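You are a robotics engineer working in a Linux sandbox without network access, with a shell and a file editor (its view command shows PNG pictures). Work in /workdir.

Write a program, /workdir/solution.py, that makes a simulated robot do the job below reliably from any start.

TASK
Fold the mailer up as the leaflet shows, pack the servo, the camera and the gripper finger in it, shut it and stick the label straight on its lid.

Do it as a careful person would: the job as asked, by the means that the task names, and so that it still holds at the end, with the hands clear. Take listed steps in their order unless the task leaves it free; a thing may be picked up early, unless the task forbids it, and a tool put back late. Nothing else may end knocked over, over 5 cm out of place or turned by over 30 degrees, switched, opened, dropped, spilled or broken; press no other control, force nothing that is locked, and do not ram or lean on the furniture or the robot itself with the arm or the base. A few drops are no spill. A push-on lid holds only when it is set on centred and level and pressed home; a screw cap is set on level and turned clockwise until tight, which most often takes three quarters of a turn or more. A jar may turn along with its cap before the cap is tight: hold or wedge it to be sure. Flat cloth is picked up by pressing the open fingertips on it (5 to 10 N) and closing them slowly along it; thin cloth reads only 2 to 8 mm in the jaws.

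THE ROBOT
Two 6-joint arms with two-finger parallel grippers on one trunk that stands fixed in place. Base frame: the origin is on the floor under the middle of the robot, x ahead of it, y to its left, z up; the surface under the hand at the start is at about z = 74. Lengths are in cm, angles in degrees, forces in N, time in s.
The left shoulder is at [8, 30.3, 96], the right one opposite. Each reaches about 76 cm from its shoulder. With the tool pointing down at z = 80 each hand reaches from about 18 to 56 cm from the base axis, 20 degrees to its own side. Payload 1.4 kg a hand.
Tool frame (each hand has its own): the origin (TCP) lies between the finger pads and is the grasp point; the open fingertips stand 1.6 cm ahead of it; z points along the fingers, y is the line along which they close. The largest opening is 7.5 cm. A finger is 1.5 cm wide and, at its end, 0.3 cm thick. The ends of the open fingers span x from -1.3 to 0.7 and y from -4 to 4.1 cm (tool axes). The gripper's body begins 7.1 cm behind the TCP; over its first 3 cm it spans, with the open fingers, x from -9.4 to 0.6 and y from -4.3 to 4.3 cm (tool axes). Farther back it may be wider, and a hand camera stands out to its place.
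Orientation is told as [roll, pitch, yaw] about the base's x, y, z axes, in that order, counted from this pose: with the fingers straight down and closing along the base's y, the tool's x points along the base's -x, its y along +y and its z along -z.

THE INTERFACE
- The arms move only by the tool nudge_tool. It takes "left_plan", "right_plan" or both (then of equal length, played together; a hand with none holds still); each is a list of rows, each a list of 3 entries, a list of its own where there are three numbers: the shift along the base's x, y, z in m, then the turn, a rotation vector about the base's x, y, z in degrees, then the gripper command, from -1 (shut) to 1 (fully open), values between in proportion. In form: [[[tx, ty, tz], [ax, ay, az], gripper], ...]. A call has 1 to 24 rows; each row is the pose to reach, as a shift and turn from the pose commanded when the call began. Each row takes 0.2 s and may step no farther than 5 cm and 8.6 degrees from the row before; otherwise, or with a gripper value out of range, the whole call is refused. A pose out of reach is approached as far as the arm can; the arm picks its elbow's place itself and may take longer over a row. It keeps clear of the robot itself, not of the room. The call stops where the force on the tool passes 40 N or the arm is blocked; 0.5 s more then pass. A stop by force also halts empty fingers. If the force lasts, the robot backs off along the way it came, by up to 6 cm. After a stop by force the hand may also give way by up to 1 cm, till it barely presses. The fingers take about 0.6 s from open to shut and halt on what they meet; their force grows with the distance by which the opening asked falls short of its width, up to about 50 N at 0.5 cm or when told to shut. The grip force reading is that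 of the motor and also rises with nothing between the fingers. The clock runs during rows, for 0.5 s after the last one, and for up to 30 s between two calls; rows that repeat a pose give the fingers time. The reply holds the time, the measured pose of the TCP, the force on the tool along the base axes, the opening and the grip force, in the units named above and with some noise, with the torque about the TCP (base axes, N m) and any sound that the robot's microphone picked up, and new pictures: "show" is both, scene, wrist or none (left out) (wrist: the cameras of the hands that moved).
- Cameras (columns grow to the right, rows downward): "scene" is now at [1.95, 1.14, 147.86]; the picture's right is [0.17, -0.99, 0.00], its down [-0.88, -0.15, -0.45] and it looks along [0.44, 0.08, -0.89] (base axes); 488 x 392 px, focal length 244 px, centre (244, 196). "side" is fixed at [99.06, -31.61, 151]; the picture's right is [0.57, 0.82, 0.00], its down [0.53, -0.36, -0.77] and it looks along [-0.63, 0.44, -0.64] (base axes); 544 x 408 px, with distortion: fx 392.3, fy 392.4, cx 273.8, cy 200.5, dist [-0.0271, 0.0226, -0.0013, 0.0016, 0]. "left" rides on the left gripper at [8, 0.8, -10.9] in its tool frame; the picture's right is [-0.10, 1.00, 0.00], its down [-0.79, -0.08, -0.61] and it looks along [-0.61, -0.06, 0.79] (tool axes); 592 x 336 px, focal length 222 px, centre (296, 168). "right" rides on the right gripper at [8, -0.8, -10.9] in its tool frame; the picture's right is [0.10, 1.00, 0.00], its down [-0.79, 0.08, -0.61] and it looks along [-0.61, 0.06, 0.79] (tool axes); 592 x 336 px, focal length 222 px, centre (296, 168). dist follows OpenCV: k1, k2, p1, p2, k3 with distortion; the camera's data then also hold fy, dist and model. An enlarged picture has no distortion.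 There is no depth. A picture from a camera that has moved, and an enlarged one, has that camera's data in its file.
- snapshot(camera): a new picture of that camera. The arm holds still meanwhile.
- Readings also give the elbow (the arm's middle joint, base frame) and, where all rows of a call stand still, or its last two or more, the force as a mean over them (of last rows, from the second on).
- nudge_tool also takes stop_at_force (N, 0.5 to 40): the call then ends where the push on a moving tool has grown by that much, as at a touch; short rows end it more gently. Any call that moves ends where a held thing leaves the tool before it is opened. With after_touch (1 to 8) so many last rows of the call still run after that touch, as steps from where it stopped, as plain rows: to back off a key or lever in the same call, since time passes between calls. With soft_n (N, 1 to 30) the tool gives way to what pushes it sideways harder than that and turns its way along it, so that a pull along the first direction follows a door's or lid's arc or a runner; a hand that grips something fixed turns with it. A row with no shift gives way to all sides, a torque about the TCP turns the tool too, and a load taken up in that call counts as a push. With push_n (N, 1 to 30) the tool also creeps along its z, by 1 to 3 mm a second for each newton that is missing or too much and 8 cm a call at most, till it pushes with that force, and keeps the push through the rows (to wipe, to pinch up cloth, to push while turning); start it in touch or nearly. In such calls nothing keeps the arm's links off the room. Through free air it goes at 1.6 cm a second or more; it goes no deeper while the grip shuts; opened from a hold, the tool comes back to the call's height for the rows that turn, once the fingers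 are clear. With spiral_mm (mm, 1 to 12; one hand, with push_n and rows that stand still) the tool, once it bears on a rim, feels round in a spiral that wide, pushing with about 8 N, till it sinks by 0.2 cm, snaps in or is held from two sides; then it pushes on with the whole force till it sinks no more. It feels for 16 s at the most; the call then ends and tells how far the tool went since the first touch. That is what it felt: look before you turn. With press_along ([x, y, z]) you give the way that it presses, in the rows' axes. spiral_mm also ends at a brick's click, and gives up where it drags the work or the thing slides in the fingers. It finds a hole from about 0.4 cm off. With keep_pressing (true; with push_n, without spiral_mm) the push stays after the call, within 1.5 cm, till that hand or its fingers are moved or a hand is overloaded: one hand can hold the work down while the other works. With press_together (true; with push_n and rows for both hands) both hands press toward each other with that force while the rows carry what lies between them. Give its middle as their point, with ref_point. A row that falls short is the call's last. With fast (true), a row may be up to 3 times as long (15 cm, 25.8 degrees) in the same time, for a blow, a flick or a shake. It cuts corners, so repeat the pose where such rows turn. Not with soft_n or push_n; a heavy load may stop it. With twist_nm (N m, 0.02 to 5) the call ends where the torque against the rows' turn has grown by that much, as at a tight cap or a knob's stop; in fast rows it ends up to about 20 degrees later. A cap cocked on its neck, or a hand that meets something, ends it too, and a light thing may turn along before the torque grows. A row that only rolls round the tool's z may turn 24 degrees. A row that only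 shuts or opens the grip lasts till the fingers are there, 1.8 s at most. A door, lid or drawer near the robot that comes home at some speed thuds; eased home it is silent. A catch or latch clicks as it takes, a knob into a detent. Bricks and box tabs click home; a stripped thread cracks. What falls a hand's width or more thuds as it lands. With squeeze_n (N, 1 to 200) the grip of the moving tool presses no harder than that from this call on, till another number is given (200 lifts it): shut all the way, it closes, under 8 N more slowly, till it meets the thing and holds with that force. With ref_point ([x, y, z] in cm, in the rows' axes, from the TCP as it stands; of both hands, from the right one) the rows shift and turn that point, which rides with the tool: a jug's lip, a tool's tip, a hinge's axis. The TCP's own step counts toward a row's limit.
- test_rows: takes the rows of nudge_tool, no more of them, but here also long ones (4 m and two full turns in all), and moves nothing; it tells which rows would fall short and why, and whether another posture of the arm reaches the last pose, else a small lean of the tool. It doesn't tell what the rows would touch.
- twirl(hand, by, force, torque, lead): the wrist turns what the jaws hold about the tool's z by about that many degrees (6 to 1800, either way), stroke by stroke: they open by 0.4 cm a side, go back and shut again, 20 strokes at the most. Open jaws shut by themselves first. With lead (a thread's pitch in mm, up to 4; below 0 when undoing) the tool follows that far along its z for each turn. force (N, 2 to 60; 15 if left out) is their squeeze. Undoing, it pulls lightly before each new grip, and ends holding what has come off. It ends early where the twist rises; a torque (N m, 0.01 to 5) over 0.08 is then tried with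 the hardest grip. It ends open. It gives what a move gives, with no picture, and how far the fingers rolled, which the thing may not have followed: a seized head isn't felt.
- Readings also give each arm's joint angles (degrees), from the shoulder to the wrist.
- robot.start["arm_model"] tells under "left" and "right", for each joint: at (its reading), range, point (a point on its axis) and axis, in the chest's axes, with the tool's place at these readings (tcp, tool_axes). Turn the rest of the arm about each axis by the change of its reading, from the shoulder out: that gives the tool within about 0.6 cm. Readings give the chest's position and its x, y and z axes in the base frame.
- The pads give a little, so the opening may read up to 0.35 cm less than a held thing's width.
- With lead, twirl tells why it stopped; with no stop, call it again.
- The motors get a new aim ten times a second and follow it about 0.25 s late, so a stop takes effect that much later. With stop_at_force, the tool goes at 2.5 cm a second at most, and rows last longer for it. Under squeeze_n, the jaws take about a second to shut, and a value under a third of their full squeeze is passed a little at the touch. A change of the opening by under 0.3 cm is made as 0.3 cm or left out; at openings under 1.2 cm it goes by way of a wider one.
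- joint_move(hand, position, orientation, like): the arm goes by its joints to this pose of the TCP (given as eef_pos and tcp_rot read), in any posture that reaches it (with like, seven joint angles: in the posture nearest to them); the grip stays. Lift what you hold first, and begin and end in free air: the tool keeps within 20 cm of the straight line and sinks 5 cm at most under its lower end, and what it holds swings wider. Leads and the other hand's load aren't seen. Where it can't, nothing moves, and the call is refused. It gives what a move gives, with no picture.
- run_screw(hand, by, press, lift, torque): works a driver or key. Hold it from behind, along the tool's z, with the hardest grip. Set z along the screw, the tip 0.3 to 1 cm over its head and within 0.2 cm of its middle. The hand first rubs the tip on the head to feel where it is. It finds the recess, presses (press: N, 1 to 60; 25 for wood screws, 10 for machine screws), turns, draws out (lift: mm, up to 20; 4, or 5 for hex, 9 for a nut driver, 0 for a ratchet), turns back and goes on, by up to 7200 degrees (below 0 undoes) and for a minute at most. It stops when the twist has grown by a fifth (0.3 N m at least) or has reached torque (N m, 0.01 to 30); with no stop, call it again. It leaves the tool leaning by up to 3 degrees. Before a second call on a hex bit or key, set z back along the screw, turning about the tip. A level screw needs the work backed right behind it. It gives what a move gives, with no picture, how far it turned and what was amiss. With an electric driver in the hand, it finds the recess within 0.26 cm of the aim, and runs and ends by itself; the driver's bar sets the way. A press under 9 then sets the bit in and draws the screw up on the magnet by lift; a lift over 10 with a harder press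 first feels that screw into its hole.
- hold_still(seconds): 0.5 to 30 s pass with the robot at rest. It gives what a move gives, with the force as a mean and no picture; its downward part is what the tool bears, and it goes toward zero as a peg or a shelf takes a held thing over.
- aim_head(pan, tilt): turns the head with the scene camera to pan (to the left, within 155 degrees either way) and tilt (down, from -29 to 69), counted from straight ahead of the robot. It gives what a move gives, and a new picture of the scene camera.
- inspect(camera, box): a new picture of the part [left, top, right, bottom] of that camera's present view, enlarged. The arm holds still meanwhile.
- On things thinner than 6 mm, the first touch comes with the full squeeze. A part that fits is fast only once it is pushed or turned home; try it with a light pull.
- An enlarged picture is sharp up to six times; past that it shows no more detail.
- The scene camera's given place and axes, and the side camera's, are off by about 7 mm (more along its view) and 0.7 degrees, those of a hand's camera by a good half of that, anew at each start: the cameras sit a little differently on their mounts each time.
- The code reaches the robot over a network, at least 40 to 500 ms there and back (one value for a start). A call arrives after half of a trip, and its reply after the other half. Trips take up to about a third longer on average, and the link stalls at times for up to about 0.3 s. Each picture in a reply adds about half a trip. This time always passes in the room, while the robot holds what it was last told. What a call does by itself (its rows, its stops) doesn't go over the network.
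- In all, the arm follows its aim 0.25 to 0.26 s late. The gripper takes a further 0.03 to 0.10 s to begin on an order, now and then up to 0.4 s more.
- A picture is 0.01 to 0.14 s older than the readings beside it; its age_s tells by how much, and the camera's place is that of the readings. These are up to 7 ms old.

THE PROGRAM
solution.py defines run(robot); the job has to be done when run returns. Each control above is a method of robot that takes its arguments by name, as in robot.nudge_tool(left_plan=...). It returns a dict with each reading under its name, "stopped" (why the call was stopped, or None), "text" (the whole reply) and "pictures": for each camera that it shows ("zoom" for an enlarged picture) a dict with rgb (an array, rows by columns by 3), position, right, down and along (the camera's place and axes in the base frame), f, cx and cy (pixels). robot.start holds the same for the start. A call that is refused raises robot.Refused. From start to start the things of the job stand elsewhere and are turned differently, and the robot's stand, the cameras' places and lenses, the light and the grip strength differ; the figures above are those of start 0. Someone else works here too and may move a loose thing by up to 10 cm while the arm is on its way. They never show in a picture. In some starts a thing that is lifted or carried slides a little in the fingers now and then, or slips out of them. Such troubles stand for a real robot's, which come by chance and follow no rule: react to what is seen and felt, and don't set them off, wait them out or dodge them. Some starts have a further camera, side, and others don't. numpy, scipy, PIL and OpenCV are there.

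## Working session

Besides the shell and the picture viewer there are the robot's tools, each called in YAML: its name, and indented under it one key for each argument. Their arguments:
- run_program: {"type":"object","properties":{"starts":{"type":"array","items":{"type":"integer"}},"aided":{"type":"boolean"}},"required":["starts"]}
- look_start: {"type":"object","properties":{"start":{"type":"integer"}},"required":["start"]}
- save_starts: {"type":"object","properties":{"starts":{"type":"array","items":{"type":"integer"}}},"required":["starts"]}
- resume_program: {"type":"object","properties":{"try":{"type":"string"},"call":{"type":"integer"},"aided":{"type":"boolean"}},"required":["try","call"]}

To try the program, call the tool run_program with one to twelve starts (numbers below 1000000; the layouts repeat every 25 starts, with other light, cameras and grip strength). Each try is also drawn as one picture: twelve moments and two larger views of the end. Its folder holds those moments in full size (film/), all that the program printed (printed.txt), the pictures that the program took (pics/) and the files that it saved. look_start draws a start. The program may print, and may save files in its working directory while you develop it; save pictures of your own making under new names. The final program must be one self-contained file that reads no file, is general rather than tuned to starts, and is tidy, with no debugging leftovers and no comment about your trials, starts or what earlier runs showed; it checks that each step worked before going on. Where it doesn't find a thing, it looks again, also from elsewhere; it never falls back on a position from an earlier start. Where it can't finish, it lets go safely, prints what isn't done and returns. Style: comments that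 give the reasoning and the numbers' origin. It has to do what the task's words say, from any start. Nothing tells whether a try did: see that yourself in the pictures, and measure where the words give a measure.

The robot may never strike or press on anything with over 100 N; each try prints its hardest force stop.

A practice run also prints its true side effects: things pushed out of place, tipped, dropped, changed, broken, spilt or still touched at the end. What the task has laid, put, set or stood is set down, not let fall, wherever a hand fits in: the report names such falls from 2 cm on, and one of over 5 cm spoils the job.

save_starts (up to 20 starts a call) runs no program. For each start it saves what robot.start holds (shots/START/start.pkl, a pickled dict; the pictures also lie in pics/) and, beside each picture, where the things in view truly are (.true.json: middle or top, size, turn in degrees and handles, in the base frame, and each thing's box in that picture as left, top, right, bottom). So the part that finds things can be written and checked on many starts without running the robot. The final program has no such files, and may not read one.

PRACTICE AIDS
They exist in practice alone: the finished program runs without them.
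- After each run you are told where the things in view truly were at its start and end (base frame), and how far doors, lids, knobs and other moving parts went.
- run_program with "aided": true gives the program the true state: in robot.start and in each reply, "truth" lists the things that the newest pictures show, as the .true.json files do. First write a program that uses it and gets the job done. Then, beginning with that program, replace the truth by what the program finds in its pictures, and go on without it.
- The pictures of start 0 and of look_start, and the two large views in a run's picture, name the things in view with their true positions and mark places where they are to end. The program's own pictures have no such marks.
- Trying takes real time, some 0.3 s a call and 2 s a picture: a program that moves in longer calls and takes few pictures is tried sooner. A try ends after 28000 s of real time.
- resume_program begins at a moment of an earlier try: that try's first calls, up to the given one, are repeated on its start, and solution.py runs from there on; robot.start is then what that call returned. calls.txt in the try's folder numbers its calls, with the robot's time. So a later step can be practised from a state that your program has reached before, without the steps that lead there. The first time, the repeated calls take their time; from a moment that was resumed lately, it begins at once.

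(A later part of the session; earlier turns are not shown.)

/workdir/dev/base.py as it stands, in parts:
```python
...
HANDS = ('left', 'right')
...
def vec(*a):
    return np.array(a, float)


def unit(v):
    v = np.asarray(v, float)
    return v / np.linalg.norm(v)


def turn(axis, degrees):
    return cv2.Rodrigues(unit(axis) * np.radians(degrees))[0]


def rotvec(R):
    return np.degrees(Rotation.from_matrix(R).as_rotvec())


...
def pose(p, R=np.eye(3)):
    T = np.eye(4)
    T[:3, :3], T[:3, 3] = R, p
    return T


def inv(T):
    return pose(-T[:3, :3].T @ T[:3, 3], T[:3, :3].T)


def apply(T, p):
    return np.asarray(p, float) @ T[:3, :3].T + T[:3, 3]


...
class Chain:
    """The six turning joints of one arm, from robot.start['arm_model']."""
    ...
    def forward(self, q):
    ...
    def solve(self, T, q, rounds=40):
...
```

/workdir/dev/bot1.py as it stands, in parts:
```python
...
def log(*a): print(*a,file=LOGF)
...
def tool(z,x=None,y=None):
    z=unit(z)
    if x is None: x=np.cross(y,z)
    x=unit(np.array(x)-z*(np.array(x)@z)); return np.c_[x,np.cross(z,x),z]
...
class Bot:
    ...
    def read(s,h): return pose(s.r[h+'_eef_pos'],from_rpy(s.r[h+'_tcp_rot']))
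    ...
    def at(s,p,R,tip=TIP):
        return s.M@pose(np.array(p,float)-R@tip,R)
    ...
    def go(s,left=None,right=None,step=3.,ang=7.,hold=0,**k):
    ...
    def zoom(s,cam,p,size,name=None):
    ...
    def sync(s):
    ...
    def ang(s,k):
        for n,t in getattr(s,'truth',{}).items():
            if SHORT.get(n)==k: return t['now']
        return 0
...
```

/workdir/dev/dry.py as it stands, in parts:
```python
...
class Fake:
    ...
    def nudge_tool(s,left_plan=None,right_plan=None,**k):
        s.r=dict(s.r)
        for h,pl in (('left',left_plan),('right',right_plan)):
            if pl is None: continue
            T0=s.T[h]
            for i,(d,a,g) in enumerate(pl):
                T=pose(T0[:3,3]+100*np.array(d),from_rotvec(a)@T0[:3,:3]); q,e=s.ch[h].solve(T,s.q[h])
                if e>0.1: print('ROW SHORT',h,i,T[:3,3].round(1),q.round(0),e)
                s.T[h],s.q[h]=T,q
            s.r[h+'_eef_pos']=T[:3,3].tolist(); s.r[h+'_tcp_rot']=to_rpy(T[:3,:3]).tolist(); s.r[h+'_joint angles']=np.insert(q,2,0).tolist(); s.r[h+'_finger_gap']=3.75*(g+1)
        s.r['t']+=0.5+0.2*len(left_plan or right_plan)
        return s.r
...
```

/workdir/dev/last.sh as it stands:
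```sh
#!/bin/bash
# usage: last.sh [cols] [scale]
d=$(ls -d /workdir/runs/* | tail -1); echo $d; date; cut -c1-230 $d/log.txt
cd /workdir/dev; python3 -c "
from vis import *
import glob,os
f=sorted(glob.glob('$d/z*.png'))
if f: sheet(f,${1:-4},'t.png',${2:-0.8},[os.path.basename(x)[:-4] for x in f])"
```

```bash
cd /workdir/dev; cat > e16.py <<'EOF'
OFFS={'left':vec(0.82,-0.67,1.67,-2.29,1.29,0.36),'right':vec(-0.67,0.52,-0.3,0.51,-0.91,-4.87)}
SG={'left':-1,'right':1}
def run(robot):
    b=Bot(robot,robot.start,OFFS); b.M=pose([41.5,-2.2,74.0],turn([0,0,1],-100.2))
    gap=2; g=gap/3.75-1; f=15; P=28; U=3
    RH=tool([0.6,0,-0.8],x=[-1,0,0]); tl=vec(0.5,0,1.6)
    RL=turn([0,1,0],12)@tool([0,np.sin(np.radians(8)),-np.cos(np.radians(8))],x=[1,0,0]); tr=vec(0.2,-np.sign(RL[1,1])*gap/2,1.6)
    L=lambda v,z,F=(0,0,0):(b.at([U,v,z],RL,tr),g,F)
    H=lambda z,F=(0,0,0):(b.at([U,4,z],RH,tl),-1,F)
    def show(tag): b.show(tag,['left'],tl); b.show(tag,['right'],tr)
    b.go(left=H(10),right=L(-14.5,10)); b.go(left=H(2),right=L(-14.5,1.8))
    b.go(left=H(0.3,[0,0,-3]),right=L(-14.5,0,[0,0,-4]),step=0.35); show('down')
    b.go(left=H(0.3,[0,0,-P]),right=L(-13,0,[0,2,-4]),step=0.35); show('hold')
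    b.go(left=H(0.3,[0,-f*0.6,-P]),right=L(-12.9,0,[0,f,-4]),step=0.35); show('push')
    for an in (5,10,15,20,25,30,35,40,50,60,70):
        t=np.radians(an); fy=f*np.cos(t)+4.5*np.sin(t)
        b.go(left=H(0.3,[0,-fy*0.6,-P]),right=L(-6.15-6.8*np.cos(t),6.8*np.sin(t),[0,fy,-f*np.sin(t)+4.5*np.cos(t)]),step=0.35); show(f'arc{an}')
        if an>15 and b.ang('F')<2: break
    b.zoom('scene',[0,0,2],60)
    b.go(left=H(0.3,[0,0,-15]),right=L(-14,8),step=1); show('off')
    b.zoom('scene',[0,0,2],60)
EOF
cat base.py bot1.py e16.py > ../solution.py; python3 dry.py 9
```

```text
dry ok 29.7
```

run_program:
  starts: [9]
  aided: true

```text
start 9: the program crashed; ended at 22 s after 6 calls; force stops 0; side effects: spares box is still touched; picture: runs/022_start9/film.png
truly, at the start (base frame, cm): mailer middle [41.5, -2.2, 74.1], turned -100.0 degrees; servo middle [28.5, 40.4, 74.9], turned 28.0 degrees; mailer inside top [41.9, -2.3, 74.3], turned -100.0 degrees; camera middle [27.8, 25.1, 74.9], turned 112.0 degrees; gripper finger middle [45.3, 44.8, 74.9], turned 16.0 degrees; label middle [33.0, -38.2, 81.5], turned -105.0 degrees; mailer left front ear middle [34.4, 11.6, 74.1], turned to -0.0 degrees (shut 90.0, open 0.0); label feeder middle [37.1, -39.3, 77.7], turned -105.0 degrees; mailer left inner wall middle [45.2, 18.1, 74.1], turned to 0.0 degrees (shut 90.0, open 0.0); mailer left wall top middle [44.5, 14.5, 74.1], turned to 0.0 degrees (shut 90.0, open 0.0); mailer left outer wall middle [43.9, 10.8, 74.1], turned to 0.0 degrees (shut 90.0, open 0.0); mailer front wall middle [32.1, -0.5, 74.1], turned to 0.0 degrees (shut 90.0, open 0.0); mailer left back ear middle [53.0, 8.2, 74.1], turned to 0.0 degrees (shut 90.0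, open 0.0); mailer right inner wall middle [37.8, -22.5, 74.1], turned to 0.0 degrees (shut 90.0, open 0.0); mailer right wall top middle [38.5, -18.9, 74.1], turned to 0.0 degrees (shut 90.0, open 0.0); mailer back wall middle [50.9, -3.9, 74.1], turned to -0.0 degrees (shut 90.0, open 0.0)
truly, at the end (base frame, cm): mailer middle [41.5, -2.3, 74.1], turned -100.0 degrees; servo middle [28.5, 40.4, 74.9], turned 28.0 degrees; mailer inside top [41.9, -2.3, 74.3], turned -100.0 degrees; camera middle [27.8, 25.1, 74.9], turned 112.0 degrees; gripper finger middle [45.3, 44.8, 74.9], turned 16.0 degrees; label middle [33.0, -38.2, 81.5], turned -105.0 degrees; mailer front wall middle [32.2, -0.5, 74.1], turned to 0.0 degrees (shut 90.0, open 0.0); mailer back wall middle [50.9, -4.0, 74.1], turned to 0.0 degrees (shut 90.0, open 0.0); mailer right front ear middle [30.1, -12.6, 74.2], turned to 0.0 degrees (shut 90.0, open 0.0); mailer right outer wall middle [39.2, -15.3, 74.2], turned to 0.0 degrees (shut 90.0, open 0.0); mailer right back ear middle [48.6, -16.0, 74.2], turned to 0.0 degrees (shut 90.0, open 0.0); mailer left back ear middle [53.0, 8.1, 74.2], turned to 0.0 degrees (shut 90.0, open 0.0); mailer left outer wall middle [43.9, 10.8, 74.2], turned to 0.0 degrees (shut 90.0, open 0.0); mailer right wall top middle [38.5, -19.0, 74.2], turned to -0.0 degrees (shut 90.0, open 0.0); mailer lid middle [60.2, -5.7, 74.1], turned to -0.0 degrees (shut 90.0, open 0.0); mailer left front ear middle [34.5, 11.5, 74.2], turned to 0.0 degrees (shut 90.0, open 0.0)
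truly, parts that move: mailer left front ear turns from 90 (shut) to 0 (open) degrees: -0 at the start, -0 to -0 on the way, 0 at the end; mailer left inner wall turns from 90 (shut) to 0 (open) degrees: 0 at the start, 0 to 0 on the way, 0 at the end; mailer left wall top turns from 90 (shut) to 0 (open) degrees: 0 at the start, 0 to 0 on the way, 0 at the end; mailer left outer wall turns from 90 (shut) to 0 (open) degrees: 0 at the start, 0 to 0 on the way, 0 at the end; mailer front wall turns from 90 (shut) to 0 (open) degrees: 0 at the start, 0 to 0 on the way, 0 at the end; mailer left back ear turns from 90 (shut) to 0 (open) degrees: 0 at the start, 0 to 0 on the way, 0 at the end; mailer right inner wall turns from 90 (shut) to 0 (open) degrees: 0 at the start, 0 to 0 on the way, 0 at the end; mailer right wall top turns from 90 (shut) to 0 (open) degrees: 0 at the start, 0 to 0 on the way, -0 at the end
Traceback (most recent call last):
  File "solution.py", line 225, in run
    b.go(left=H(0.3,[0,-f*0.6,-P]),right=L(-12.9,0,[0,f,-4]),step=0.35); show('push')
    ~~~~^^^^^^^^^^^^^^^^^^^^^^^^^^^^^^^^^^^^^^^^^^^^^^^^^^^^^^^^^^^^^^^
  File "solution.py", line 165, in go
    s.save(); raise RuntimeError('stopped')
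              ^^^^^^^^^^^^^^^^^^^^^^^^^^^^^
RuntimeError: stopped
```

```bash
cd /workdir/dev; ./last.sh 2 1
```

```text
/workdir/runs/022_start9
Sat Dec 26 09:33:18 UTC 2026
3 down l t 7.6 tip [2.44 3.35 0.22] F [-1.  -0.2  2.2] gap 0.0  M=[41.5, -2.2, 74.1],-100.0,0
3 down r t 7.6 tip [  3.48 -14.74   0.22] F [ 1.1 -1.1  5.2] gap 2.0  M=[41.5, -2.2, 74.1],-100.0,0
5 hold l t 17.4 tip [ 1.86  2.67 -0.85] F [ 0.  -0.8 25.7] gap 0.0  M=[41.5, -2.2, 74.1],-100.0,0
5 hold r t 17.4 tip [  3.58 -14.47   0.22] F [ 1.5 -5.8  7.7] gap 1.95  M=[41.5, -2.2, 74.1],-100.0,0
   # 6 ['right hand out of reach, approached as far as the arm can: row 15 (row 15: the arm would meet the other arm; short by 0.3 cm and 1.0 degrees)', 'stops so far: 1', 'stopped in row 16 (left hand): the arm was blocked (hand 
   stopped stopped in row 16 (left hand): the arm was blocked (hand on something outside); the commanded pose is now the measured one
```

```bash
cd /workdir/dev; cat > e17.py <<'EOF'
OFFS={'left':np.zeros(6),'right':np.zeros(6)}
SG={'left':-1,'right':1}
def run(robot):
    b=Bot(robot,robot.start,OFFS); b.M=pose([38,0,74.0],turn([0,0,1],-90))
    R0=tool([0,0,-1],x=[0,-1,0])
    b.go(left=b.at([-22,0,14],R0),right=b.at([22,0,14],R0))
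    rng=np.random.default_rng(0); data=[]
    while len(data)<400:
        c=vec(rng.uniform(-6,6),rng.uniform(-6,6),0); P={}
        d=turn([0,0,1],rng.uniform(-75,75))@vec(1,0,0); ok=True
        for h in HANDS:
            s=SG[h]
            R=turn([0,1,0],s*rng.uniform(-5,45))@turn([1,0,0],rng.uniform(-20,30))@turn([0,0,1],s*rng.uniform(-60,120))@R0
            z=rng.uniform(3,12)
            P[h]=[b.at(c+s*d*(k*0.6)+[0,0,z],R) for k in range(23,-1,-1)]
            q=b.q(h); Q=[]
            for T in P[h]:
                q,e=b.ch[h].solve(T,q); Q.append(q); ok&=e<0.05
            P[h+'q']=Q
        if not ok: continue
        plans={h+'_plan':[[((T[:3,3]-b.cmd[h][:3,3])/100).tolist(),rotvec(T[:3,:3]@b.cmd[h][:3,:3].T).tolist(),-1.] for T in P[h]] for h in HANDS}
        r=robot.test_rows(**plans); data.append((P,r['text']))
        if len(data)<5: log(r)
    pickle.dump(data,open('coll.pkl','wb'))
EOF
cat base.py bot1.py e17.py > ../solution.py
```

```text
(no output)
```

run_program:
  starts: [9]

```text
start 9: the program ran to its end; ended at 125 s after 401 calls; force stops 0; side effects: none; picture: runs/023_start9/film.png
truly, at the start (base frame, cm): mailer middle [41.5, -2.2, 74.1], turned -100.0 degrees; servo middle [28.5, 40.4, 74.9], turned 28.0 degrees; mailer inside top [41.9, -2.3, 74.3], turned -100.0 degrees; camera middle [27.8, 25.1, 74.9], turned 112.0 degrees; gripper finger middle [45.3, 44.8, 74.9], turned 16.0 degrees; label middle [33.0, -38.2, 81.5], turned -105.0 degrees; mailer left front ear middle [34.4, 11.6, 74.1], turned to -0.0 degrees (shut 90.0, open 0.0); label feeder middle [37.1, -39.3, 77.7], turned -105.0 degrees; mailer left inner wall middle [45.2, 18.1, 74.1], turned to 0.0 degrees (shut 90.0, open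 0.0); mailer left wall top middle [44.5, 14.5, 74.1], turned to 0.0 degrees (shut 90.0, open 0.0); mailer left outer wall middle [43.9, 10.8, 74.1], turned to 0.0 degrees (shut 90.0, open 0.0); mailer front wall middle [32.1, -0.5, 74.1], turned to 0.0 degrees (shut 90.0, open 0.0); mailer left back ear middle [53.0, 8.2, 74.1], turned to 0.0 degrees (shut 90.0, open 0.0); mailer right inner wall middle [37.8, -22.5, 74.1], turned to 0.0 degrees (shut 90.0, open 0.0); mailer right wall top middle [38.5, -18.9, 74.1], turned to 0.0 degrees (shut 90.0, open 0.0); mailer back wall middle [50.9, -3.9, 74.1], turned to -0.0 degrees (shut 90.0, open 0.0)
truly, at the end (base frame, cm): mailer middle [41.5, -2.2, 74.1], turned -100.0 degrees; servo middle [28.5, 40.4, 74.9], turned 28.0 degrees; mailer inside top [41.9, -2.3, 74.3], turned -100.0 degrees; camera middle [27.8, 25.1, 74.9], turned 112.0 degrees; gripper finger middle [45.3, 44.8, 74.9], turned 16.0 degrees; label middle [33.0, -38.2, 81.5], turned -105.0 degrees; mailer right inner wall middle [37.8, -22.5, 74.1], turned to 0.0 degrees (shut 90.0, open 0.0); mailer right wall top middle [38.5, -18.9, 74.1], turned to 0.0 degrees (shut 90.0, open 0.0); mailer right outer wall middle [39.1, -15.2, 74.1], turned to 0.0 degrees (shut 90.0, open 0.0); mailer left inner wall middle [45.2, 18.1, 74.1], turned to 0.0 degrees (shut 90.0, open 0.0); mailer left wall top middle [44.5, 14.5, 74.1], turned to 0.0 degrees (shut 90.0, open 0.0); mailer left front ear middle [34.4, 11.6, 74.1], turned to -0.0 degrees (shut 90.0, open 0.0); mailer right back ear middle [48.6, -15.9, 74.1], turned to 0.0 degrees (shut 90.0, open 0.0); mailer left outer wall middle [43.9, 10.8, 74.1], turned to 0.0 degrees (shut 90.0, open 0.0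); mailer right front ear middle [30.0, -12.6, 74.1], turned to -0.0 degrees (shut 90.0, open 0.0); label feeder middle [37.1, -39.3, 77.7], turned -105.0 degrees
truly, parts that move: mailer left front ear turns from 90 (shut) to 0 (open) degrees: -0 at the start, -0 to -0 on the way, -0 at the end; mailer left inner wall turns from 90 (shut) to 0 (open) degrees: 0 at the start, 0 to 0 on the way, 0 at the end; mailer left wall top turns from 90 (shut) to 0 (open) degrees: 0 at the start, 0 to 0 on the way, 0 at the end; mailer left outer wall turns from 90 (shut) to 0 (open) degrees: 0 at the start, 0 to 0 on the way, 0 at the end; mailer front wall turns from 90 (shut) to 0 (open) degrees: 0 at the start, 0 to 0 on the way, 0 at the end; mailer left back ear turns from 90 (shut) to 0 (open) degrees: 0 at the start, 0 to 0 on the way, 0 at the end; mailer right inner wall turns from 90 (shut) to 0 (open) degrees: 0 at the start, 0 to 0 on the way, 0 at the end; mailer right wall top turns from 90 (shut) to 0 (open) degrees: 0 at the start, 0 to 0 on the way, 0 at the end
```

```bash
cd /workdir/dev; d=$(ls -d /workdir/runs/* | tail -1); cut -c1-900 $d/log.txt
```

```text
{'stopped': None, 'text': 'every row is in reach', 'every row is in reach': '', 'pictures': {}}
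{'stopped': None, 'text': 'every row is in reach', 'every row is in reach': '', 'pictures': {}}
{'stopped': None, 'text': 'every row is in reach', 'every row is in reach': '', 'pictures': {}}
{'stopped': None, 'text': 'every row is in reach', 'every row is in reach': '', 'pictures': {}}
```

```bash
cd /workdir/dev; cp /workdir/runs/023_start9/coll.pkl .; python3 -c "
import pickle,collections,re
D=pickle.load(open('coll.pkl','rb'))
c=collections.Counter(re.sub(r'[\d.]+','#',t)[:300] for P,t in D)
for k,v in c.most_common(10): print(v,k)
print([t for P,t in D if 'every' not in t][:3])
"
```

```text
284 every row is in reach
62 left hand would fall short: row # (row #: the arm would meet the other arm; short by # cm and # degrees; another posture of the arm reaches the last pose)
16 right hand would fall short: row # (row #: the arm would meet the other arm; short by # cm and # degrees; another posture of the arm reaches the last pose)
5 right hand would fall short: row #, #, #, #, #, #, #, #, #, #, #, #, #, #, #, #, #, #, #, #, #, #, #, # (row #: the arm would meet the robot's body; short by # cm and # degrees; another posture of the arm reaches the last pose)
3 left hand would fall short: row #, # (row #: the arm would meet the other arm; short by # cm and # degrees; another posture of the arm reaches the last pose)
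right hand would fall short: row #, # (row #: the arm would meet the other arm; short by # cm and # degrees; another posture of the arm reache
3 left hand would fall short: row #, #, # (row #: the arm would meet the robot's body; short by # cm and # degrees; another posture of the arm reaches the last pose)
3 left hand would fall short: row #, #, # (row #: the arm would meet the other arm; short by # cm and # degrees; another posture of the arm reaches the last pose)
right hand would fall short: row # (row #: the arm would meet the other arm; short by # cm and # degrees; another posture of the arm reache
2 left hand would fall short: row # (row #: the arm would meet the other arm; short by # cm and # degrees; another posture of the arm reaches the last pose)
right hand would fall short: row #, # (row #: the arm would meet the other arm; short by # cm and # degrees; another posture of the arm reaches t
2 right hand would fall short: row # (row #: the arm would meet the robot's body; short by # cm and # degrees; another posture of the arm reaches the last pose)
2 left hand would fall short: row #, #, #, #, #, #, #, #, # (row #: the arm would meet the robot's body; short by # cm and # degrees; another posture of the arm reaches the last pose)
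['left hand would fall short: row 21 (row 21: the arm would meet the other arm; short by 0.4 cm and 0.0 degrees; another posture of the arm reaches the last pose)', 'left hand would fall short: row 11 (row 11: the arm would meet the other arm; short by 0.5 cm and 0.0 degrees; another posture of the arm reaches the last pose)', 'left hand would fall short: row 16 (row 16: the arm would meet the other arm; short by 0.4 cm and 0.0 degrees; another posture of the arm reaches the last pose)']
```

```bash
cd /workdir/dev; cat kin.py; cat > hand.py <<'EOF'
from base import *
import pickle
from scipy.spatial import cKDTree
ST=pickle.load(open('/workdir/shots/9/start.pkl','rb'))
CH={h:Chain(ST['arm_model'][h],np.array(ST['chest position'])) for h in HANDS}
def boxpts(lo,hi,s=0.7):
    g=np.stack(np.meshgrid(*[np.linspace(a,b,max(2,int((b-a)/s)+1)) for a,b in zip(lo,hi)],indexing='ij'),-1).reshape(-1,3)
    return g[((np.abs(g-lo)<1e-6)|(np.abs(g-hi)<1e-6)).any(1)]
def cyl(a,b,r,s=1.0):
    a=np.array(a,float);b=np.array(b,float);d=unit(b-a);x=unit(np.cross(d,[0.3,0.5,0.8]));y=np.cross(d,x)
    t=np.linspace(0,2*np.pi,int(6.3*r/s),endpoint=False)
    ring=np.outer(np.cos(t),x)+np.outer(np.sin(t),y)
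    return np.vstack([a+l*d+r*ring for l in np.linspace(0,np.linalg.norm(b-a),int(np.linalg.norm(b-a)/s)+2)]+[e+k*r*ring for e in (a,b) for k in (0,.35,.7)])
def finger(sg,gap):
    P=[]
    for z in np.arange(1.6,-7.1,-0.4):
        x0=np.interp(-z,[-1.6,-1.2,3.4,4.5,7.1],[-0.4,-1.0,-5,-9.4,-9.4]); th=np.interp(-z,[-1.6,7.1],[0.3,0.6])
        for x in np.linspace(x0,0.65,max(3,int((0.65-x0)/0.5))): P+=[(x,sg*gap/2,z),(x,sg*(gap/2+th),z)]
    return np.array(P)
def parts(h,gap=0):
    s=1 if h=='left' else -1
    return dict(fa=finger(1,gap),fb=finger(-1,gap),body=boxpts(vec(-9.4,-4.3,-10.1),vec(0.6,4.3,-7.1)),motor=cyl([-4.4,0,-10],[-4.4,0,-19],3.2),
                cam=boxpts(vec(6.3,s*0.8-2.1,-14.5),vec(10.3,s*0.8+2.1,-10.5)),stalk=cyl([0,0,-11],[7,0,-13],1))
def arm(h,q,gap=0):
    T,p,a=CH[h].forward(q); o={k:apply(T,v) for k,v in parts(h,gap).items()}
    o['fore']=cyl(p[2],p[3],3.8,1.5); o['upper']=cyl(p[1],p[2],4,1.5); o['w4']=cyl(p[3]-3.5*a[3],p[3]+3.5*a[3],3.3); o['w5']=cyl(p[4]-3*a[4],p[4]+3*a[4],3.3)
    return o
def dist(A,B):
    best=(99,)
    for kb,b in B.items():
        t=cKDTree(b)
        for ka,a in A.items():
            d=t.query(a)[0].min()
            if d<best[0]: best=(round(d,1),ka,kb)
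    return best
EOF
python3 -c "
from hand import *
import re
np.set_printoptions(suppress=True,precision=1,linewidth=200)
for h in HANDS:
    c=CH[h]; print(c.at); print(apply(inv(c.tool),c.point)); print(c.axis@c.tool[:3,:3])
D=pickle.load(open('coll.pkl','rb'))
M=pose([38,0,74.0],turn([0,0,1],-90)); R0=np.c_[[0,-1,0],[-1,0,0],[0,0,-1]].astype(float)
park={h:arm(h,CH[h].solve(M@pose(vec(u,0,15.6),R0),np.array(ST[h+'_joint angles'])[[0,1,3,4,5,6]],100)[0],7.5) for h,u in (('left',-22),('right',22))}
n=0
for P,t in D:
    for l in t.split('\n'):
        m=re.match(r'(\w+) hand would fall short: row .*\(row (\d+): the arm would meet the other',l)
        if m and int(m[2])>1:
            h=m[1]; o='left' if h=='right' else 'right'; n+=1
            if n<70: print(h,m[2],dist(arm(h,P[h+'q'][int(m[2])-1]),park[o]))
"
```

```text
from base import *
import pickle
np.set_printoptions(suppress=True,linewidth=200,precision=2)
d=pickle.load(open('/workdir/shots/9/start.pkl','rb'))
CH={h:Chain(d['arm_model'][h],np.array(d['chest position'])) for h in HANDS}
Q0=[0,20,85,70,90,0]
def tool(z,x):
    z=unit(z); x=unit(np.array(x)-z*(np.array(x)@z)); return np.c_[x,np.cross(z,x),z]
def hp(p,rpy): return pose(p,from_rpy(rpy))
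[15.7 12.9 95.9 71.6 89.7 15.6]
[[ 27.2   8.9   3.8]
 [ 25.3   8.4  -0.3]
 [ 19.8   6.7 -26.1]
 [ -4.4  -0.  -24. ]
 [ -8.2  -1.1 -16.6]
 [ -4.4  -0.  -13.1]]
[[-0.   0.   1. ]
 [-0.3  1.  -0. ]
 [-0.3  1.  -0. ]
 [-0.3  1.  -0. ]
 [-1.  -0.3 -0. ]
 [ 0.   0.  -1. ]]
[-21.    6.3  93.7  80.   90.8 -20.8]
[[ 23.6  11.    8. ]
 [ 21.7  10.2   3.9]
 [ 19.1   8.9 -22.4]
 [ -4.4  -0.1 -24. ]
 [ -8.1  -1.4 -16.6]
 [ -4.4   0.  -13.1]]
[[ 0.  -0.  -1. ]
 [-0.4  0.9 -0. ]
 [-0.4  0.9 -0. ]
 [-0.4  0.9 -0. ]
 [ 0.9  0.4 -0. ]
 [-0.  -0.   1. ]]
left 21 (np.float64(11.8), 'w5', 'body')
left 11 (np.float64(14.6), 'w5', 'cam')
left 16 (np.float64(10.6), 'body', 'fa')
left 22 (np.float64(16.1), 'body', 'fa')
right 21 (np.float64(14.3), 'body', 'fb')
right 10 (np.float64(15.7), 'body', 'fb')
right 20 (np.float64(17.4), 'body', 'fb')
left 10 (np.float64(15.3), 'body', 'fa')
left 16 (np.float64(13.7), 'body', 'fa')
right 15 (np.float64(16.5), 'body', 'fb')
left 7 (np.float64(16.4), 'w5', 'fa')
left 22 (np.float64(15.6), 'body', 'fa')
left 11 (np.float64(8.4), 'w5', 'body')
left 11 (np.float64(14.3), 'w5', 'body')
right 12 (np.float64(15.5), 'body', 'body')
left 24 (np.float64(22.3), 'body', 'fa')
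left 17 (np.float64(16.5), 'w5', 'body')
left 10 (np.float64(14.4), 'body', 'fa')
left 23 (np.float64(19.9), 'body', 'fa')
left 14 (np.float64(17.5), 'cam', 'fa')
left 14 (np.float64(11.4), 'body', 'fa')
right 13 (np.float64(23.5), 'body', 'fb')
left 20 (np.float64(11.5), 'body', 'fa')
left 20 (np.float64(12.4), 'body', 'fa')
right 19 (np.float64(18.2), 'body', 'fb')
left 21 (np.float64(21.4), 'cam', 'fa')
right 15 (np.float64(11.7), 'body', 'fb')
right 18 (np.float64(13.0), 'w5', 'fb')
left 10 (np.float64(19.5), 'body', 'fa')
left 20 (np.float64(19.7), 'fb', 'fa')
left 16 (np.float64(13.6), 'w5', 'fa')
left 23 (np.float64(14.9), 'body', 'fa')
left 20 (np.float64(18.3), 'body', 'fa')
left 24 (np.float64(12.9), 'body', 'fa')
left 21 (np.float64(11.8), 'body', 'fa')
left 16 (np.float64(19.8), 'body', 'fa')
right 17 (np.float64(11.2), 'w5', 'body')
left 20 (np.float64(16.3), 'fb', 'fa')
left 10 (np.float64(17.8), 'fb', 'fa')
left 15 (np.float64(14.2), 'cam', 'cam')
left 12 (np.float64(16.7), 'body', 'fa')
left 6 (np.float64(14.3), 'body', 'fa')
left 18 (np.float64(21.8), 'fb', 'fa')
left 20 (np.float64(15.9), 'body', 'fa')
left 19 (np.float64(20.2), 'fb', 'fa')
left 22 (np.float64(20.4), 'body', 'fa')
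left 18 (np.float64(18.5), 'cam', 'fa')
left 24 (np.float64(10.1), 'body', 'fa')
right 12 (np.float64(6.7), 'w5', 'fb')
left 19 (np.float64(18.2), 'fb', 'fa')
left 18 (np.float64(25.7), 'body', 'fa')
left 16 (np.float64(11.6), 'body', 'fa')
right 19 (np.float64(17.7), 'body', 'fb')
left 14 (np.float64(20.4), 'fa', 'fa')
left 16 (np.float64(13.6), 'fa', 'fa')
left 22 (np.float64(19.4), 'body', 'fa')
left 22 (np.float64(18.0), 'body', 'fa')
left 20 (np.float64(13.5), 'body', 'fa')
left 24 (np.float64(18.2), 'body', 'fa')
left 11 (np.float64(14.8), 'body', 'fa')
left 17 (np.float64(16.7), 'cam', 'fa')
left 19 (np.float64(18.0), 'fb', 'fa')
right 8 (np.float64(10.8), 'w5', 'body')
left 21 (np.float64(14.4), 'body', 'fa')
left 14 (np.float64(9.6), 'w5', 'body')
right 14 (np.float64(19.9), 'body', 'fb')
left 22 (np.float64(14.7), 'fb', 'fa')
left 24 (np.float64(7.1), 'body', 'fa')
left 12 (np.float64(22.7), 'w5', 'fa')
```

```bash
cd /workdir/dev; python3 -c "
from hand import *
import re
np.set_printoptions(suppress=True,precision=1,linewidth=200,legacy='1.25')
D=pickle.load(open('coll.pkl','rb'))
n=0
for P,t in D:
    for l in t.split('\n'):
        m=re.match(r'(\w+) hand would fall short: row ([\d, ]+)\(row (\d+): the arm would meet the other',l)
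        if m and int(m[3])>1:
            h=m[1]; o='left' if h=='right' else 'right'; n+=1; k=int(m[3])-1
            if n<30: print(h,m[2],[dist(arm(h,P[h+'q'][k]),arm(o,P[o+'q'][j])) for j in (0,k-1,k,23)])
"
```

```text
left 21  [(6.1, 'body', 'body'), (0.1, 'body', 'body'), (0.1, 'body', 'body'), (0.1, 'fa', 'fa')]
left 11  [(2.1, 'body', 'cam'), (0.4, 'body', 'cam'), (0.3, 'body', 'cam'), (0.1, 'w5', 'w5')]
left 16  [(8.3, 'body', 'body'), (1.6, 'body', 'body'), (1.1, 'body', 'body'), (0.1, 'w5', 'w5')]
left 22, 23  [(6.2, 'body', 'body'), (0.2, 'cam', 'w5'), (0.2, 'cam', 'w5'), (0.2, 'cam', 'w5')]
right 21, 22  [(6.7, 'body', 'body'), (0.3, 'w5', 'cam'), (0.4, 'w5', 'cam'), (0.1, 'w5', 'cam')]
right 10  [(4.9, 'fb', 'body'), (1.1, 'fb', 'body'), (0.8, 'fb', 'body'), (0.0, 'fa', 'motor')]
right 20  [(10.4, 'w5', 'fore'), (1.7, 'fa', 'body'), (1.2, 'fa', 'body'), (0.1, 'fb', 'body')]
left 10  [(4.5, 'fb', 'body'), (0.5, 'body', 'body'), (0.3, 'body', 'body'), (0.1, 'w5', 'w5')]
left 16  [(4.4, 'body', 'body'), (0.1, 'body', 'body'), (0.1, 'motor', 'body'), (0.1, 'w5', 'motor')]
right 15, 16  [(4.8, 'body', 'body'), (0.2, 'body', 'body'), (0.1, 'body', 'body'), (0.0, 'fa', 'fb')]
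left 7  [(3.8, 'w5', 'body'), (1.5, 'w5', 'body'), (1.3, 'w5', 'body'), (0.0, 'body', 'body')]
left 22  [(9.8, 'body', 'body'), (0.6, 'body', 'w5'), (0.2, 'body', 'w5'), (0.2, 'body', 'w5')]
left 11  [(5.2, 'body', 'w5'), (0.8, 'w5', 'w4'), (0.6, 'body', 'body'), (0.0, 'fb', 'body')]
left 11, 12, 13  [(7.5, 'body', 'body'), (2.5, 'body', 'body'), (1.9, 'body', 'body'), (0.0, 'fa', 'fa')]
right 12  [(6.9, 'body', 'body'), (1.4, 'body', 'body'), (0.8, 'body', 'body'), (0.1, 'body', 'fb')]
left 24  [(3.1, 'cam', 'fb'), (0.1, 'motor', 'body'), (0.1, 'stalk', 'body'), (0.1, 'stalk', 'body')]
left 17  [(8.4, 'body', 'body'), (0.5, 'body', 'body'), (0.4, 'body', 'body'), (0.1, 'fa', 'body')]
left 10  [(5.2, 'fa', 'fa'), (0.5, 'fa', 'fa'), (0.2, 'fa', 'fb'), (0.1, 'w5', 'w5')]
left 23  [(11.8, 'body', 'fa'), (0.9, 'body', 'fa'), (0.5, 'body', 'fb'), (0.1, 'w5', 'body')]
left 14  [(3.5, 'cam', 'body'), (0.2, 'body', 'fa'), (0.1, 'body', 'fa'), (0.0, 'body', 'motor')]
left 14  [(8.6, 'w5', 'body'), (1.9, 'w5', 'body'), (1.3, 'w5', 'body'), (0.1, 'fb', 'fb')]
right 13, 14  [(9.2, 'body', 'w5'), (2.9, 'body', 'w5'), (2.4, 'body', 'w5'), (0.1, 'fa', 'body')]
left 20  [(2.7, 'body', 'cam'), (0.1, 'fb', 'body'), (0.1, 'body', 'stalk'), (0.1, 'fa', 'body')]
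left 20, 21  [(5.4, 'body', 'body'), (0.1, 'fb', 'body'), (0.1, 'fa', 'body'), (0.1, 'fb', 'body')]
right 19, 20  [(6.0, 'body', 'body'), (0.1, 'body', 'fb'), (0.1, 'body', 'body'), (0.1, 'body', 'fa')]
left 21  [(4.2, 'w5', 'body'), (0.1, 'stalk', 'body'), (0.0, 'body', 'body'), (0.1, 'stalk', 'w5')]
right 15  [(4.9, 'body', 'body'), (0.1, 'body', 'body'), (0.0, 'body', 'fa'), (0.1, 'w5', 'body')]
right 18  [(4.9, 'body', 'fa'), (0.1, 'body', 'body'), (0.1, 'stalk', 'w5'), (0.1, 'fa', 'fa')]
left 10, 17  [(8.7, 'body', 'body'), (4.8, 'w5', 'body'), (4.3, 'w5', 'body'), (0.1, 'body', 'fa')]
```

```bash
cd /workdir/dev; python3 - <<'EOF'
s=open('dry.py').read()
s=s.replace("from base import *","from base import *\nimport hand\nnp.set_printoptions(legacy='1.25')")
s=s.replace("        s.r['t']+=","        s.n=getattr(s,'cnt',0) if False else s.__dict__.get('n',0)+1\n        A={h:hand.arm(h,s.q[h],s.r[h+'_finger_gap']) for h in HANDS}; d=hand.dist(A['left'],A['right'])\n        if d[0]<3: print('NEAR',s.n,d)\n        s.r['t']+=")
open('dry.py','w').write(s)
EOF
python3 - <<'EOF'
s=open('/workdir/dev/e16.py').read()
s=s.replace("RH=tool([0.6,0,-0.8],x=[-1,0,0])","RH=tool([0.55,-0.1,-0.8],x=[-1,0,0])").replace("turn([0,1,0],12)","turn([0,1,0],22)").replace("[U,4,z]","[U,5.2,z]")
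s=s.replace("L(-14.5,0,[0,0,-4])","L(-14.0,0,[0,0,-1])").replace("L(-13,0,[0,2,-4])","L(-13,0,[0,4,-1])").replace("[0,f,-4]","[0,f,-1]")
open('/workdir/dev/e16.py','w').write(s)
EOF
cat base.py bot1.py e16.py > ../solution.py; python3 dry.py 9
```

```text
NEAR 6 (0.3, 'body', 'fa')
NEAR 7 (0.2, 'fore', 'fb')
NEAR 8 (0.2, 'fore', 'fb')
NEAR 9 (0.2, 'fore', 'fb')
NEAR 10 (0.2, 'fore', 'fb')
dry ok 27.9
```

```bash
cd /workdir/dev; cat /tmp/dry/log.txt | cut -c1-150 | head -20; python3 -c "
from hand import *
np.set_printoptions(suppress=True,precision=1,linewidth=200,legacy='1.25')
T,p,a=CH['left'].forward(CH['left'].at); print(p)"
```

```text
   # 1 ['']
   # 2 ['']
   # 3 ['']
3 down l t 7.1 tip [ 2.31  4.56 -1.09] F [ 0.3 -0.4 -0.2] gap 0.0 
3 down r t 7.1 tip [  3.33 -14.19  -0.23] F [-0.1  0.4  0. ] gap 2.0 
   # 4 ['']
   # 5 ['']
5 hold l t 15.700000000000001 tip [ -4.16  -2.02 -11.  ] F [ 0.3 -0.4 -0.2] gap 0.0 
5 hold r t 15.700000000000001 tip [  2.6  -10.75   0.54] F [-0.1  0.4  0. ] gap 2.0 
   # 6 ['']
6 push l t 20.400000000000002 tip [-4.63 -9.4  -9.93] F [ 0.3 -0.4 -0.2] gap 0.0 
6 push r t 20.400000000000002 tip [ 1.35 -4.06  3.58] F [-0.1  0.4  0. ] gap 2.0 
   # 7 ['']
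7 arc5 l t 22.3 tip [-4.64 -9.56 -9.88] F [ 0.3 -0.4 -0.2] gap 0.0 
7 arc5 r t 22.3 tip [ 0.25 -3.13  5.64] F [-0.1  0.4  0. ] gap 2.0 
   # 8 ['']
8 arc10 l t 23.2 tip [-4.65 -9.66 -9.85] F [ 0.3 -0.4 -0.2] gap 0.0 
8 arc10 r t 23.2 tip [ 0.64 -3.19  5.86] F [-0.1  0.4  0. ] gap 2.0 
   # 9 ['']
9 arc15 l t 24.099999999999998 tip [-4.65 -9.7  -9.84] F [ 0.3 -0.4 -0.2] gap 0.0 
[[  6.   30.   91.9]
 [  7.9  29.4  96. ]
 [ 13.6  27.9 121.7]
 [ 37.8  21.1 119.5]
 [ 41.6  20.  112.1]
 [ 37.7  21.1 108.6]]
```

```bash
cd /workdir/dev; cat > e18.py <<'EOF'
OFFS={'left':vec(0.82,-0.67,1.67,-2.29,1.29,0.36),'right':vec(-0.67,0.52,-0.3,0.51,-0.91,-4.87)}
SG={'left':-1,'right':1}
def run(robot):
    b=Bot(robot,robot.start,OFFS); b.M=pose([41.5,-2.2,74.0],turn([0,0,1],-100.2))
    R0=tool([0,0,-1],x=[0,-1,0]); H=['right']
    b.go(right=(b.at([0,0,8],R0),1)); b.go(right=b.at([0,0,2],R0)); b.go(right=(b.at([0,0,0.3],R0),1,[0,0,-6]),step=0.4); b.show('press',H)
    M0=b.M; b.M=pose([36,0,74.0],turn([0,0,1],-90)); d=b.M[:3,:3].T@unit(b.M[:3,3]-M0[:3,3])
    b.go(right=(b.at([0,0,0.3],R0),1,2.5*d+[0,0,-6]),step=1,ang=3); b.show('drag',H)
    b.go(right=(b.at([0,0,0.3],R0),1,[0,0,-6]),step=1,ang=3); b.show('relax',H)
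    b.go(right=b.at([0,0,8],R0)); b.show('up',H); b.sync()
    gap=2; g=gap/3.75-1; f=10; AL=8
    def fr(h,al):
        a=np.radians(al); R=turn([1,0,0],25)@tool([-SG[h]*np.sin(a),0,-np.cos(a)],x=[0,-1,0]); return R,vec(0.3,SG[h]*np.sign(R[0,1])*gap/2,1.6)
    def both(u,z,F=(0,0),**k):
        b.go(**{h:(b.at([SG[h]*u,20.2,z],*fr(h,AL)),g,[-SG[h]*F[0],0,F[1]]) for h in HANDS},**k)
    def show(tag):
        for h in HANDS: b.show(tag,[h],fr(h,AL)[1])
    both(15.8,10); both(15.8,1.8); both(15.8,0,(0,-2),step=0.35); show('down')
    both(14.6,0,(2,-2),step=0.35); show('touch'); both(14.5,0,(f,-2),step=0.5); show('push')
    for an in (5,10,15,20,25,30):
        t=np.radians(an)
        both(8.7+5.8*np.cos(t),5.8*np.sin(t),(f*np.cos(t)+3*np.sin(t),-f*np.sin(t)+3*np.cos(t)),step=0.35); show(f'arc{an}')
    b.zoom('scene',[0,10,2],60)
    both(16,3,step=1); show('off'); both(17,8); show('off')
    b.zoom('scene',[0,10,2],60)
EOF
cat base.py bot1.py e18.py > ../solution.py; python3 dry.py 9
```

```text
dry ok 31.299999999999997
```

run_program:
  starts: [9]
  aided: true

```text
start 9: the program ran to its end; ended at 36 s after 21 calls; force stops 0; side effects: none; picture: runs/024_start9/film.png
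truly, at the start (base frame, cm): mailer middle [41.5, -2.2, 74.1], turned -100.0 degrees; servo middle [28.5, 40.4, 74.9], turned 28.0 degrees; mailer inside top [41.9, -2.3, 74.3], turned -100.0 degrees; camera middle [27.8, 25.1, 74.9], turned 112.0 degrees; gripper finger middle [45.3, 44.8, 74.9], turned 16.0 degrees; label middle [33.0, -38.2, 81.5], turned -105.0 degrees; mailer left front ear middle [34.4, 11.6, 74.1], turned to -0.0 degrees (shut 90.0, open 0.0); label feeder middle [37.1, -39.3, 77.7], turned -105.0 degrees; mailer left inner wall middle [45.2, 18.1, 74.1], turned to 0.0 degrees (shut 90.0, open 0.0); mailer left wall top middle [44.5, 14.5, 74.1], turned to 0.0 degrees (shut 90.0, open 0.0); mailer left outer wall middle [43.9, 10.8, 74.1], turned to 0.0 degrees (shut 90.0, open 0.0); mailer front wall middle [32.1, -0.5, 74.1], turned to 0.0 degrees (shut 90.0, open 0.0); mailer left back ear middle [53.0, 8.2, 74.1], turned to 0.0 degrees (shut 90.0, open 0.0); mailer right inner wall middle [37.8, -22.5, 74.1], turned to 0.0 degrees (shut 90.0, open 0.0); mailer right wall top middle [38.5, -18.9, 74.1], turned to 0.0 degrees (shut 90.0, open 0.0); mailer back wall middle [50.9, -3.9, 74.1], turned to -0.0 degrees (shut 90.0, open 0.0)
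truly, at the end (base frame, cm): mailer middle [37.8, 1.0, 74.2], turned -93.0 degrees; servo middle [28.5, 40.4, 74.9], turned 28.0 degrees; mailer inside top [38.2, 1.0, 74.3], turned -93.0 degrees; camera middle [27.8, 25.1, 74.9], turned 112.0 degrees; gripper finger middle [45.3, 44.8, 74.9], turned 16.0 degrees; label middle [33.0, -38.2, 81.5], turned -105.0 degrees; mailer left lid wing middle [57.4, 11.1, 74.2], turned to -0.0 degrees (shut 90.0, open 0.0); mailer right lid wing middle [56.2, -11.3, 74.2], turned to 0.6 degrees (shut 90.0, open 0.0); mailer right back ear middle [46.5, -11.8, 74.2], turned to 0.0 degrees (shut 90.0, open 0.0); mailer left back ear middle [47.9, 12.7, 74.2], turned to 0.1 degrees (shut 90.0, open 0.0); mailer lid middle [56.7, -0.1, 74.2], turned to -0.0 degrees (shut 90.0, open 0.0); mailer tuck flap middle [65.7, -0.6, 74.1], turned to 0.0 degrees (shut 90.0, open 0.0); mailer back wall middle [47.4, 0.4, 74.2], turned to -0.0 degrees (shut 90.0, open 0.0); mailer right wall top middle [36.9, -16.0, 74.2], turned to 0.0 degrees (shut 90.0, open 0.0); mailer right inner wall middle [36.6, -19.6, 74.2], turned to 0.0 degrees (shut 90.0, open 0.0); mailer right outer wall middle [37.1, -12.2, 74.2], turned to -0.0 degrees (shut 90.0, open 0.0)
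truly, parts that move: mailer left front ear turns from 90 (shut) to 0 (open) degrees: -0 at the start, -0 to -0 on the way, 0 at the end; mailer left inner wall turns from 90 (shut) to 0 (open) degrees: 0 at the start, 0 to 0 on the way, 0 at the end; mailer left wall top turns from 90 (shut) to 0 (open) degrees: 0 at the start, 0 to 0 on the way, 0 at the end; mailer left outer wall turns from 90 (shut) to 0 (open) degrees: 0 at the start, 0 to 0 on the way, -0 at the end; mailer front wall turns from 90 (shut) to 0 (open) degrees: 0 at the start, 0 to 0.1 on the way, 0.1 at the end; mailer left back ear turns from 90 (shut) to 0 (open) degrees: 0 at the start, 0 to 0.1 on the way, 0.1 at the end; mailer right inner wall turns from 90 (shut) to 0 (open) degrees: 0 at the start, 0 to 0 on the way, 0 at the end; mailer right wall top turns from 90 (shut) to 0 (open) degrees: 0 at the start, 0 to 0 on the way, 0 at the end
```

```bash
cd /workdir/dev; ./last.sh 2 1
```

```text
/workdir/runs/024_start9
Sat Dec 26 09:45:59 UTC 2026
3 press r t 7.2 tip [0.33 0.05 0.2 ] F [ 2.3 -1.5  4.3] gap 7.49  M=[41.5, -2.2, 74.1],-100.0,0
4 drag r t 9.5 tip [-0.29  0.65  0.28] F [-0.2  5.   5.6] gap 7.5  M=[38.2, -0.4, 74.1],-98.0,0
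5 relax r t 10.6 tip [-0.2   0.81  0.23] F [-0.5  2.   6.6] gap 7.5  M=[38.2, -0.4, 74.1],-98.0,0
6 up r t 12.1 tip [0.37 0.06 7.1 ] F [ 0.6  0.6 -1.4] gap 7.5  M=[38.1, -0.4, 74.2],-98.0,0
9 down l t 18.5 tip [-15.86  20.14   0.52] F [ 0.7 -1.5  2.7] gap 2.04  M=[38.1, -0.4, 74.2],-98.0,0
9 down r t 18.5 tip [16.05 19.71 -0.05] F [ 0.4 -0.1  2.4] gap 2.04  M=[38.1, -0.4, 74.2],-98.0,0
10 touch l t 20.8 tip [-14.29  19.71  -0.11] F [-1.4 -1.3  0.4] gap 2.05  M=[38.2, -0.3, 74.2],-97.0,0
10 touch r t 20.8 tip [14.32 19.78  0.01] F [ 1.5 -1.   2.2] gap 2.05  M=[38.2, -0.3, 74.2],-97.0,0
11 push l t 23.9 tip [-13.78  19.91  -0.06] F [-8.1  2.6  2.1] gap 2.12  M=[38.2, -0.3, 74.2],-97.0,0
11 push r t 23.9 tip [13.89 19.76  0.09] F [8.  0.5 3.2] gap 2.12  M=[38.2, -0.3, 74.2],-97.0,0
12 arc5 l t 26.6 tip [-6.61 19.9   1.98] F [-0.9 -1.2 -0.2] gap 2.04 Rw=0.6 M=[37.8, 1.0, 74.2],-93.0,0
12 arc5 r t 26.6 tip [ 7.03 20.45  2.41] F [ 0.7 -1.6 -0.8] gap 2.04 Rw=0.6 M=[37.8, 1.0, 74.2],-93.0,0
13 arc10 l t 27.7 tip [-6.59 19.75  1.96] F [ 0.7  0.3 -0.8] gap 2.04 Rw=0.6 M=[37.8, 1.0, 74.2],-93.0,0
13 arc10 r t 27.7 tip [ 7.   20.37  2.68] F [-0.1 -0.5  0.3] gap 2.04 Rw=0.6 M=[37.8, 1.0, 74.2],-93.0,0
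14 arc15 l t 28.7 tip [-6.55 19.55  2.22] F [-0.3 -0.2  0.3] gap 2.04 Rw=0.6 M=[37.8, 1.0, 74.2],-93.0,0
14 arc15 r t 28.7 tip [ 7.1  20.04  2.75] F [-1.   2.8 -1.4] gap 2.04 Rw=0.6 M=[37.8, 1.0, 74.2],-93.0,0
15 arc20 l t 29.8 tip [-6.5  19.39  2.42] F [ 0.1  2.5 -0.6] gap 2.04 Rw=0.6 M=[37.8, 1.0, 74.2],-93.0,0
15 arc20 r t 29.8 tip [ 7.09 19.67  2.76] F [ 0.   1.3 -0.8] gap 2.04 Rw=0.6 M=[37.8, 1.0, 74.2],-93.0,0
16 arc25 l t 30.7 tip [-6.58 18.83  2.22] F [-0.9  3.1  0. ] gap 2.04 Rw=0.6 M=[37.8, 1.0, 74.2],-93.0,0
16 arc25 r t 30.7 tip [ 7.17 19.44  2.97] F [ 0.7  0.4 -0.8] gap 2.04 Rw=0.6 M=[37.8, 1.0, 74.2],-93.0,0
17 arc30 l t 31.6 tip [-6.64 18.35  2.07] F [-1.2 -2.6  0.2] gap 2.04 Rw=0.6 M=[37.8, 1.0, 74.2],-93.0,0
17 arc30 r t 31.6 tip [ 7.29 19.13  2.99] F [-1.   1.5 -1.1] gap 2.04 Rw=0.6 M=[37.8, 1.0, 74.2],-93.0,0
18 pic 1 None Rw=0.6 M=[37.8, 1.0, 74.2],-93.0,0
19 off l t 34.6 tip [-15.6   19.95   2.14] F [ 1.5  4.  -0.9] gap 2.04 Rw=0.6 M=[37.8, 1.0, 74.2],-93.0,0
19 off r t 34.6 tip [15.6  20.01  2.39] F [ 0.4 -1.3  0.6] gap 2.04 Rw=0.6 M=[37.8, 1.0, 74.2],-93.0,0
20 off l t 35.7 tip [-16.77  19.87   6.97] F [ 0.1 -0.7 -0.6] gap 2.04 Rw=0.6 M=[37.8, 1.0, 74.2],-93.0,0
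20 off r t 35.7 tip [16.88 19.9   6.96] F [ 0.3 -2.6 -0.9] gap 2.04 Rw=0.6 M=[37.8, 1.0, 74.2],-93.0,0
21 pic 2 None Rw=0.6 M=[37.8, 1.0, 74.2],-93.0,0
```

```bash
cd /workdir/dev; cat > e19.py <<'EOF'
OFFS={'left':vec(0.82,-0.67,1.67,-2.29,1.29,0.36),'right':vec(-0.67,0.52,-0.3,0.51,-0.91,-4.87)}
SG={'left':-1,'right':1}
def run(robot):
    b=Bot(robot,robot.start,OFFS); b.M=pose([41.5,-2.2,74.0],turn([0,0,1],-100.2))
    gap=2; g=gap/3.75-1; f=11; AL=8
    def fr(h,al):
        a=np.radians(al); R=tool([-SG[h]*np.sin(a),0,-np.cos(a)],x=[0,-1,0]); return R,vec(0.05,SG[h]*np.sign(R[0,1])*gap/2,1.6)
    def both(u,z,F=(0,0),**k):
        b.go(**{h:(b.at([SG[h]*u,0,z],*fr(h,AL)),g,[-SG[h]*F[0],0,F[1]]) for h in HANDS},**k)
    def show(tag):
        for h in HANDS: b.show(tag,[h],fr(h,AL)[1])
    both(25.2,12); both(25.2,1.8); both(25.2,0,(0,-3),step=0.35); show('down')
    both(23.9,0,(2,-3),step=0.35); both(23.8,0,(f,-3),step=0.5); show('push')
    for an in (5,10,15,20,25,30,35,40,50,60,70,80,90):
        t=np.radians(an); T=min(3,an/10)
        both(17+6.8*np.cos(t),6.8*np.sin(t),(f*np.cos(t)+T*np.sin(t),-f*np.sin(t)+T*np.cos(t)),step=0.35); show(f'arc{an}')
        if an>15 and max(b.ang('Li'),b.ang('Ri'))<1: break
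    b.zoom('scene',[0,0,2],70)
    for an in (70,50):
        t=np.radians(an); both(17+6.8*np.cos(t),6.8*np.sin(t),(3*np.cos(t),-3*np.sin(t)),step=0.7); show(f'back{an}')
    both(24,9,step=1); show('off')
    b.zoom('scene',[0,0,2],70)
EOF
cat base.py bot1.py e19.py > ../solution.py; python3 dry.py 9
```

```text
dry ok 18.000000000000004
```

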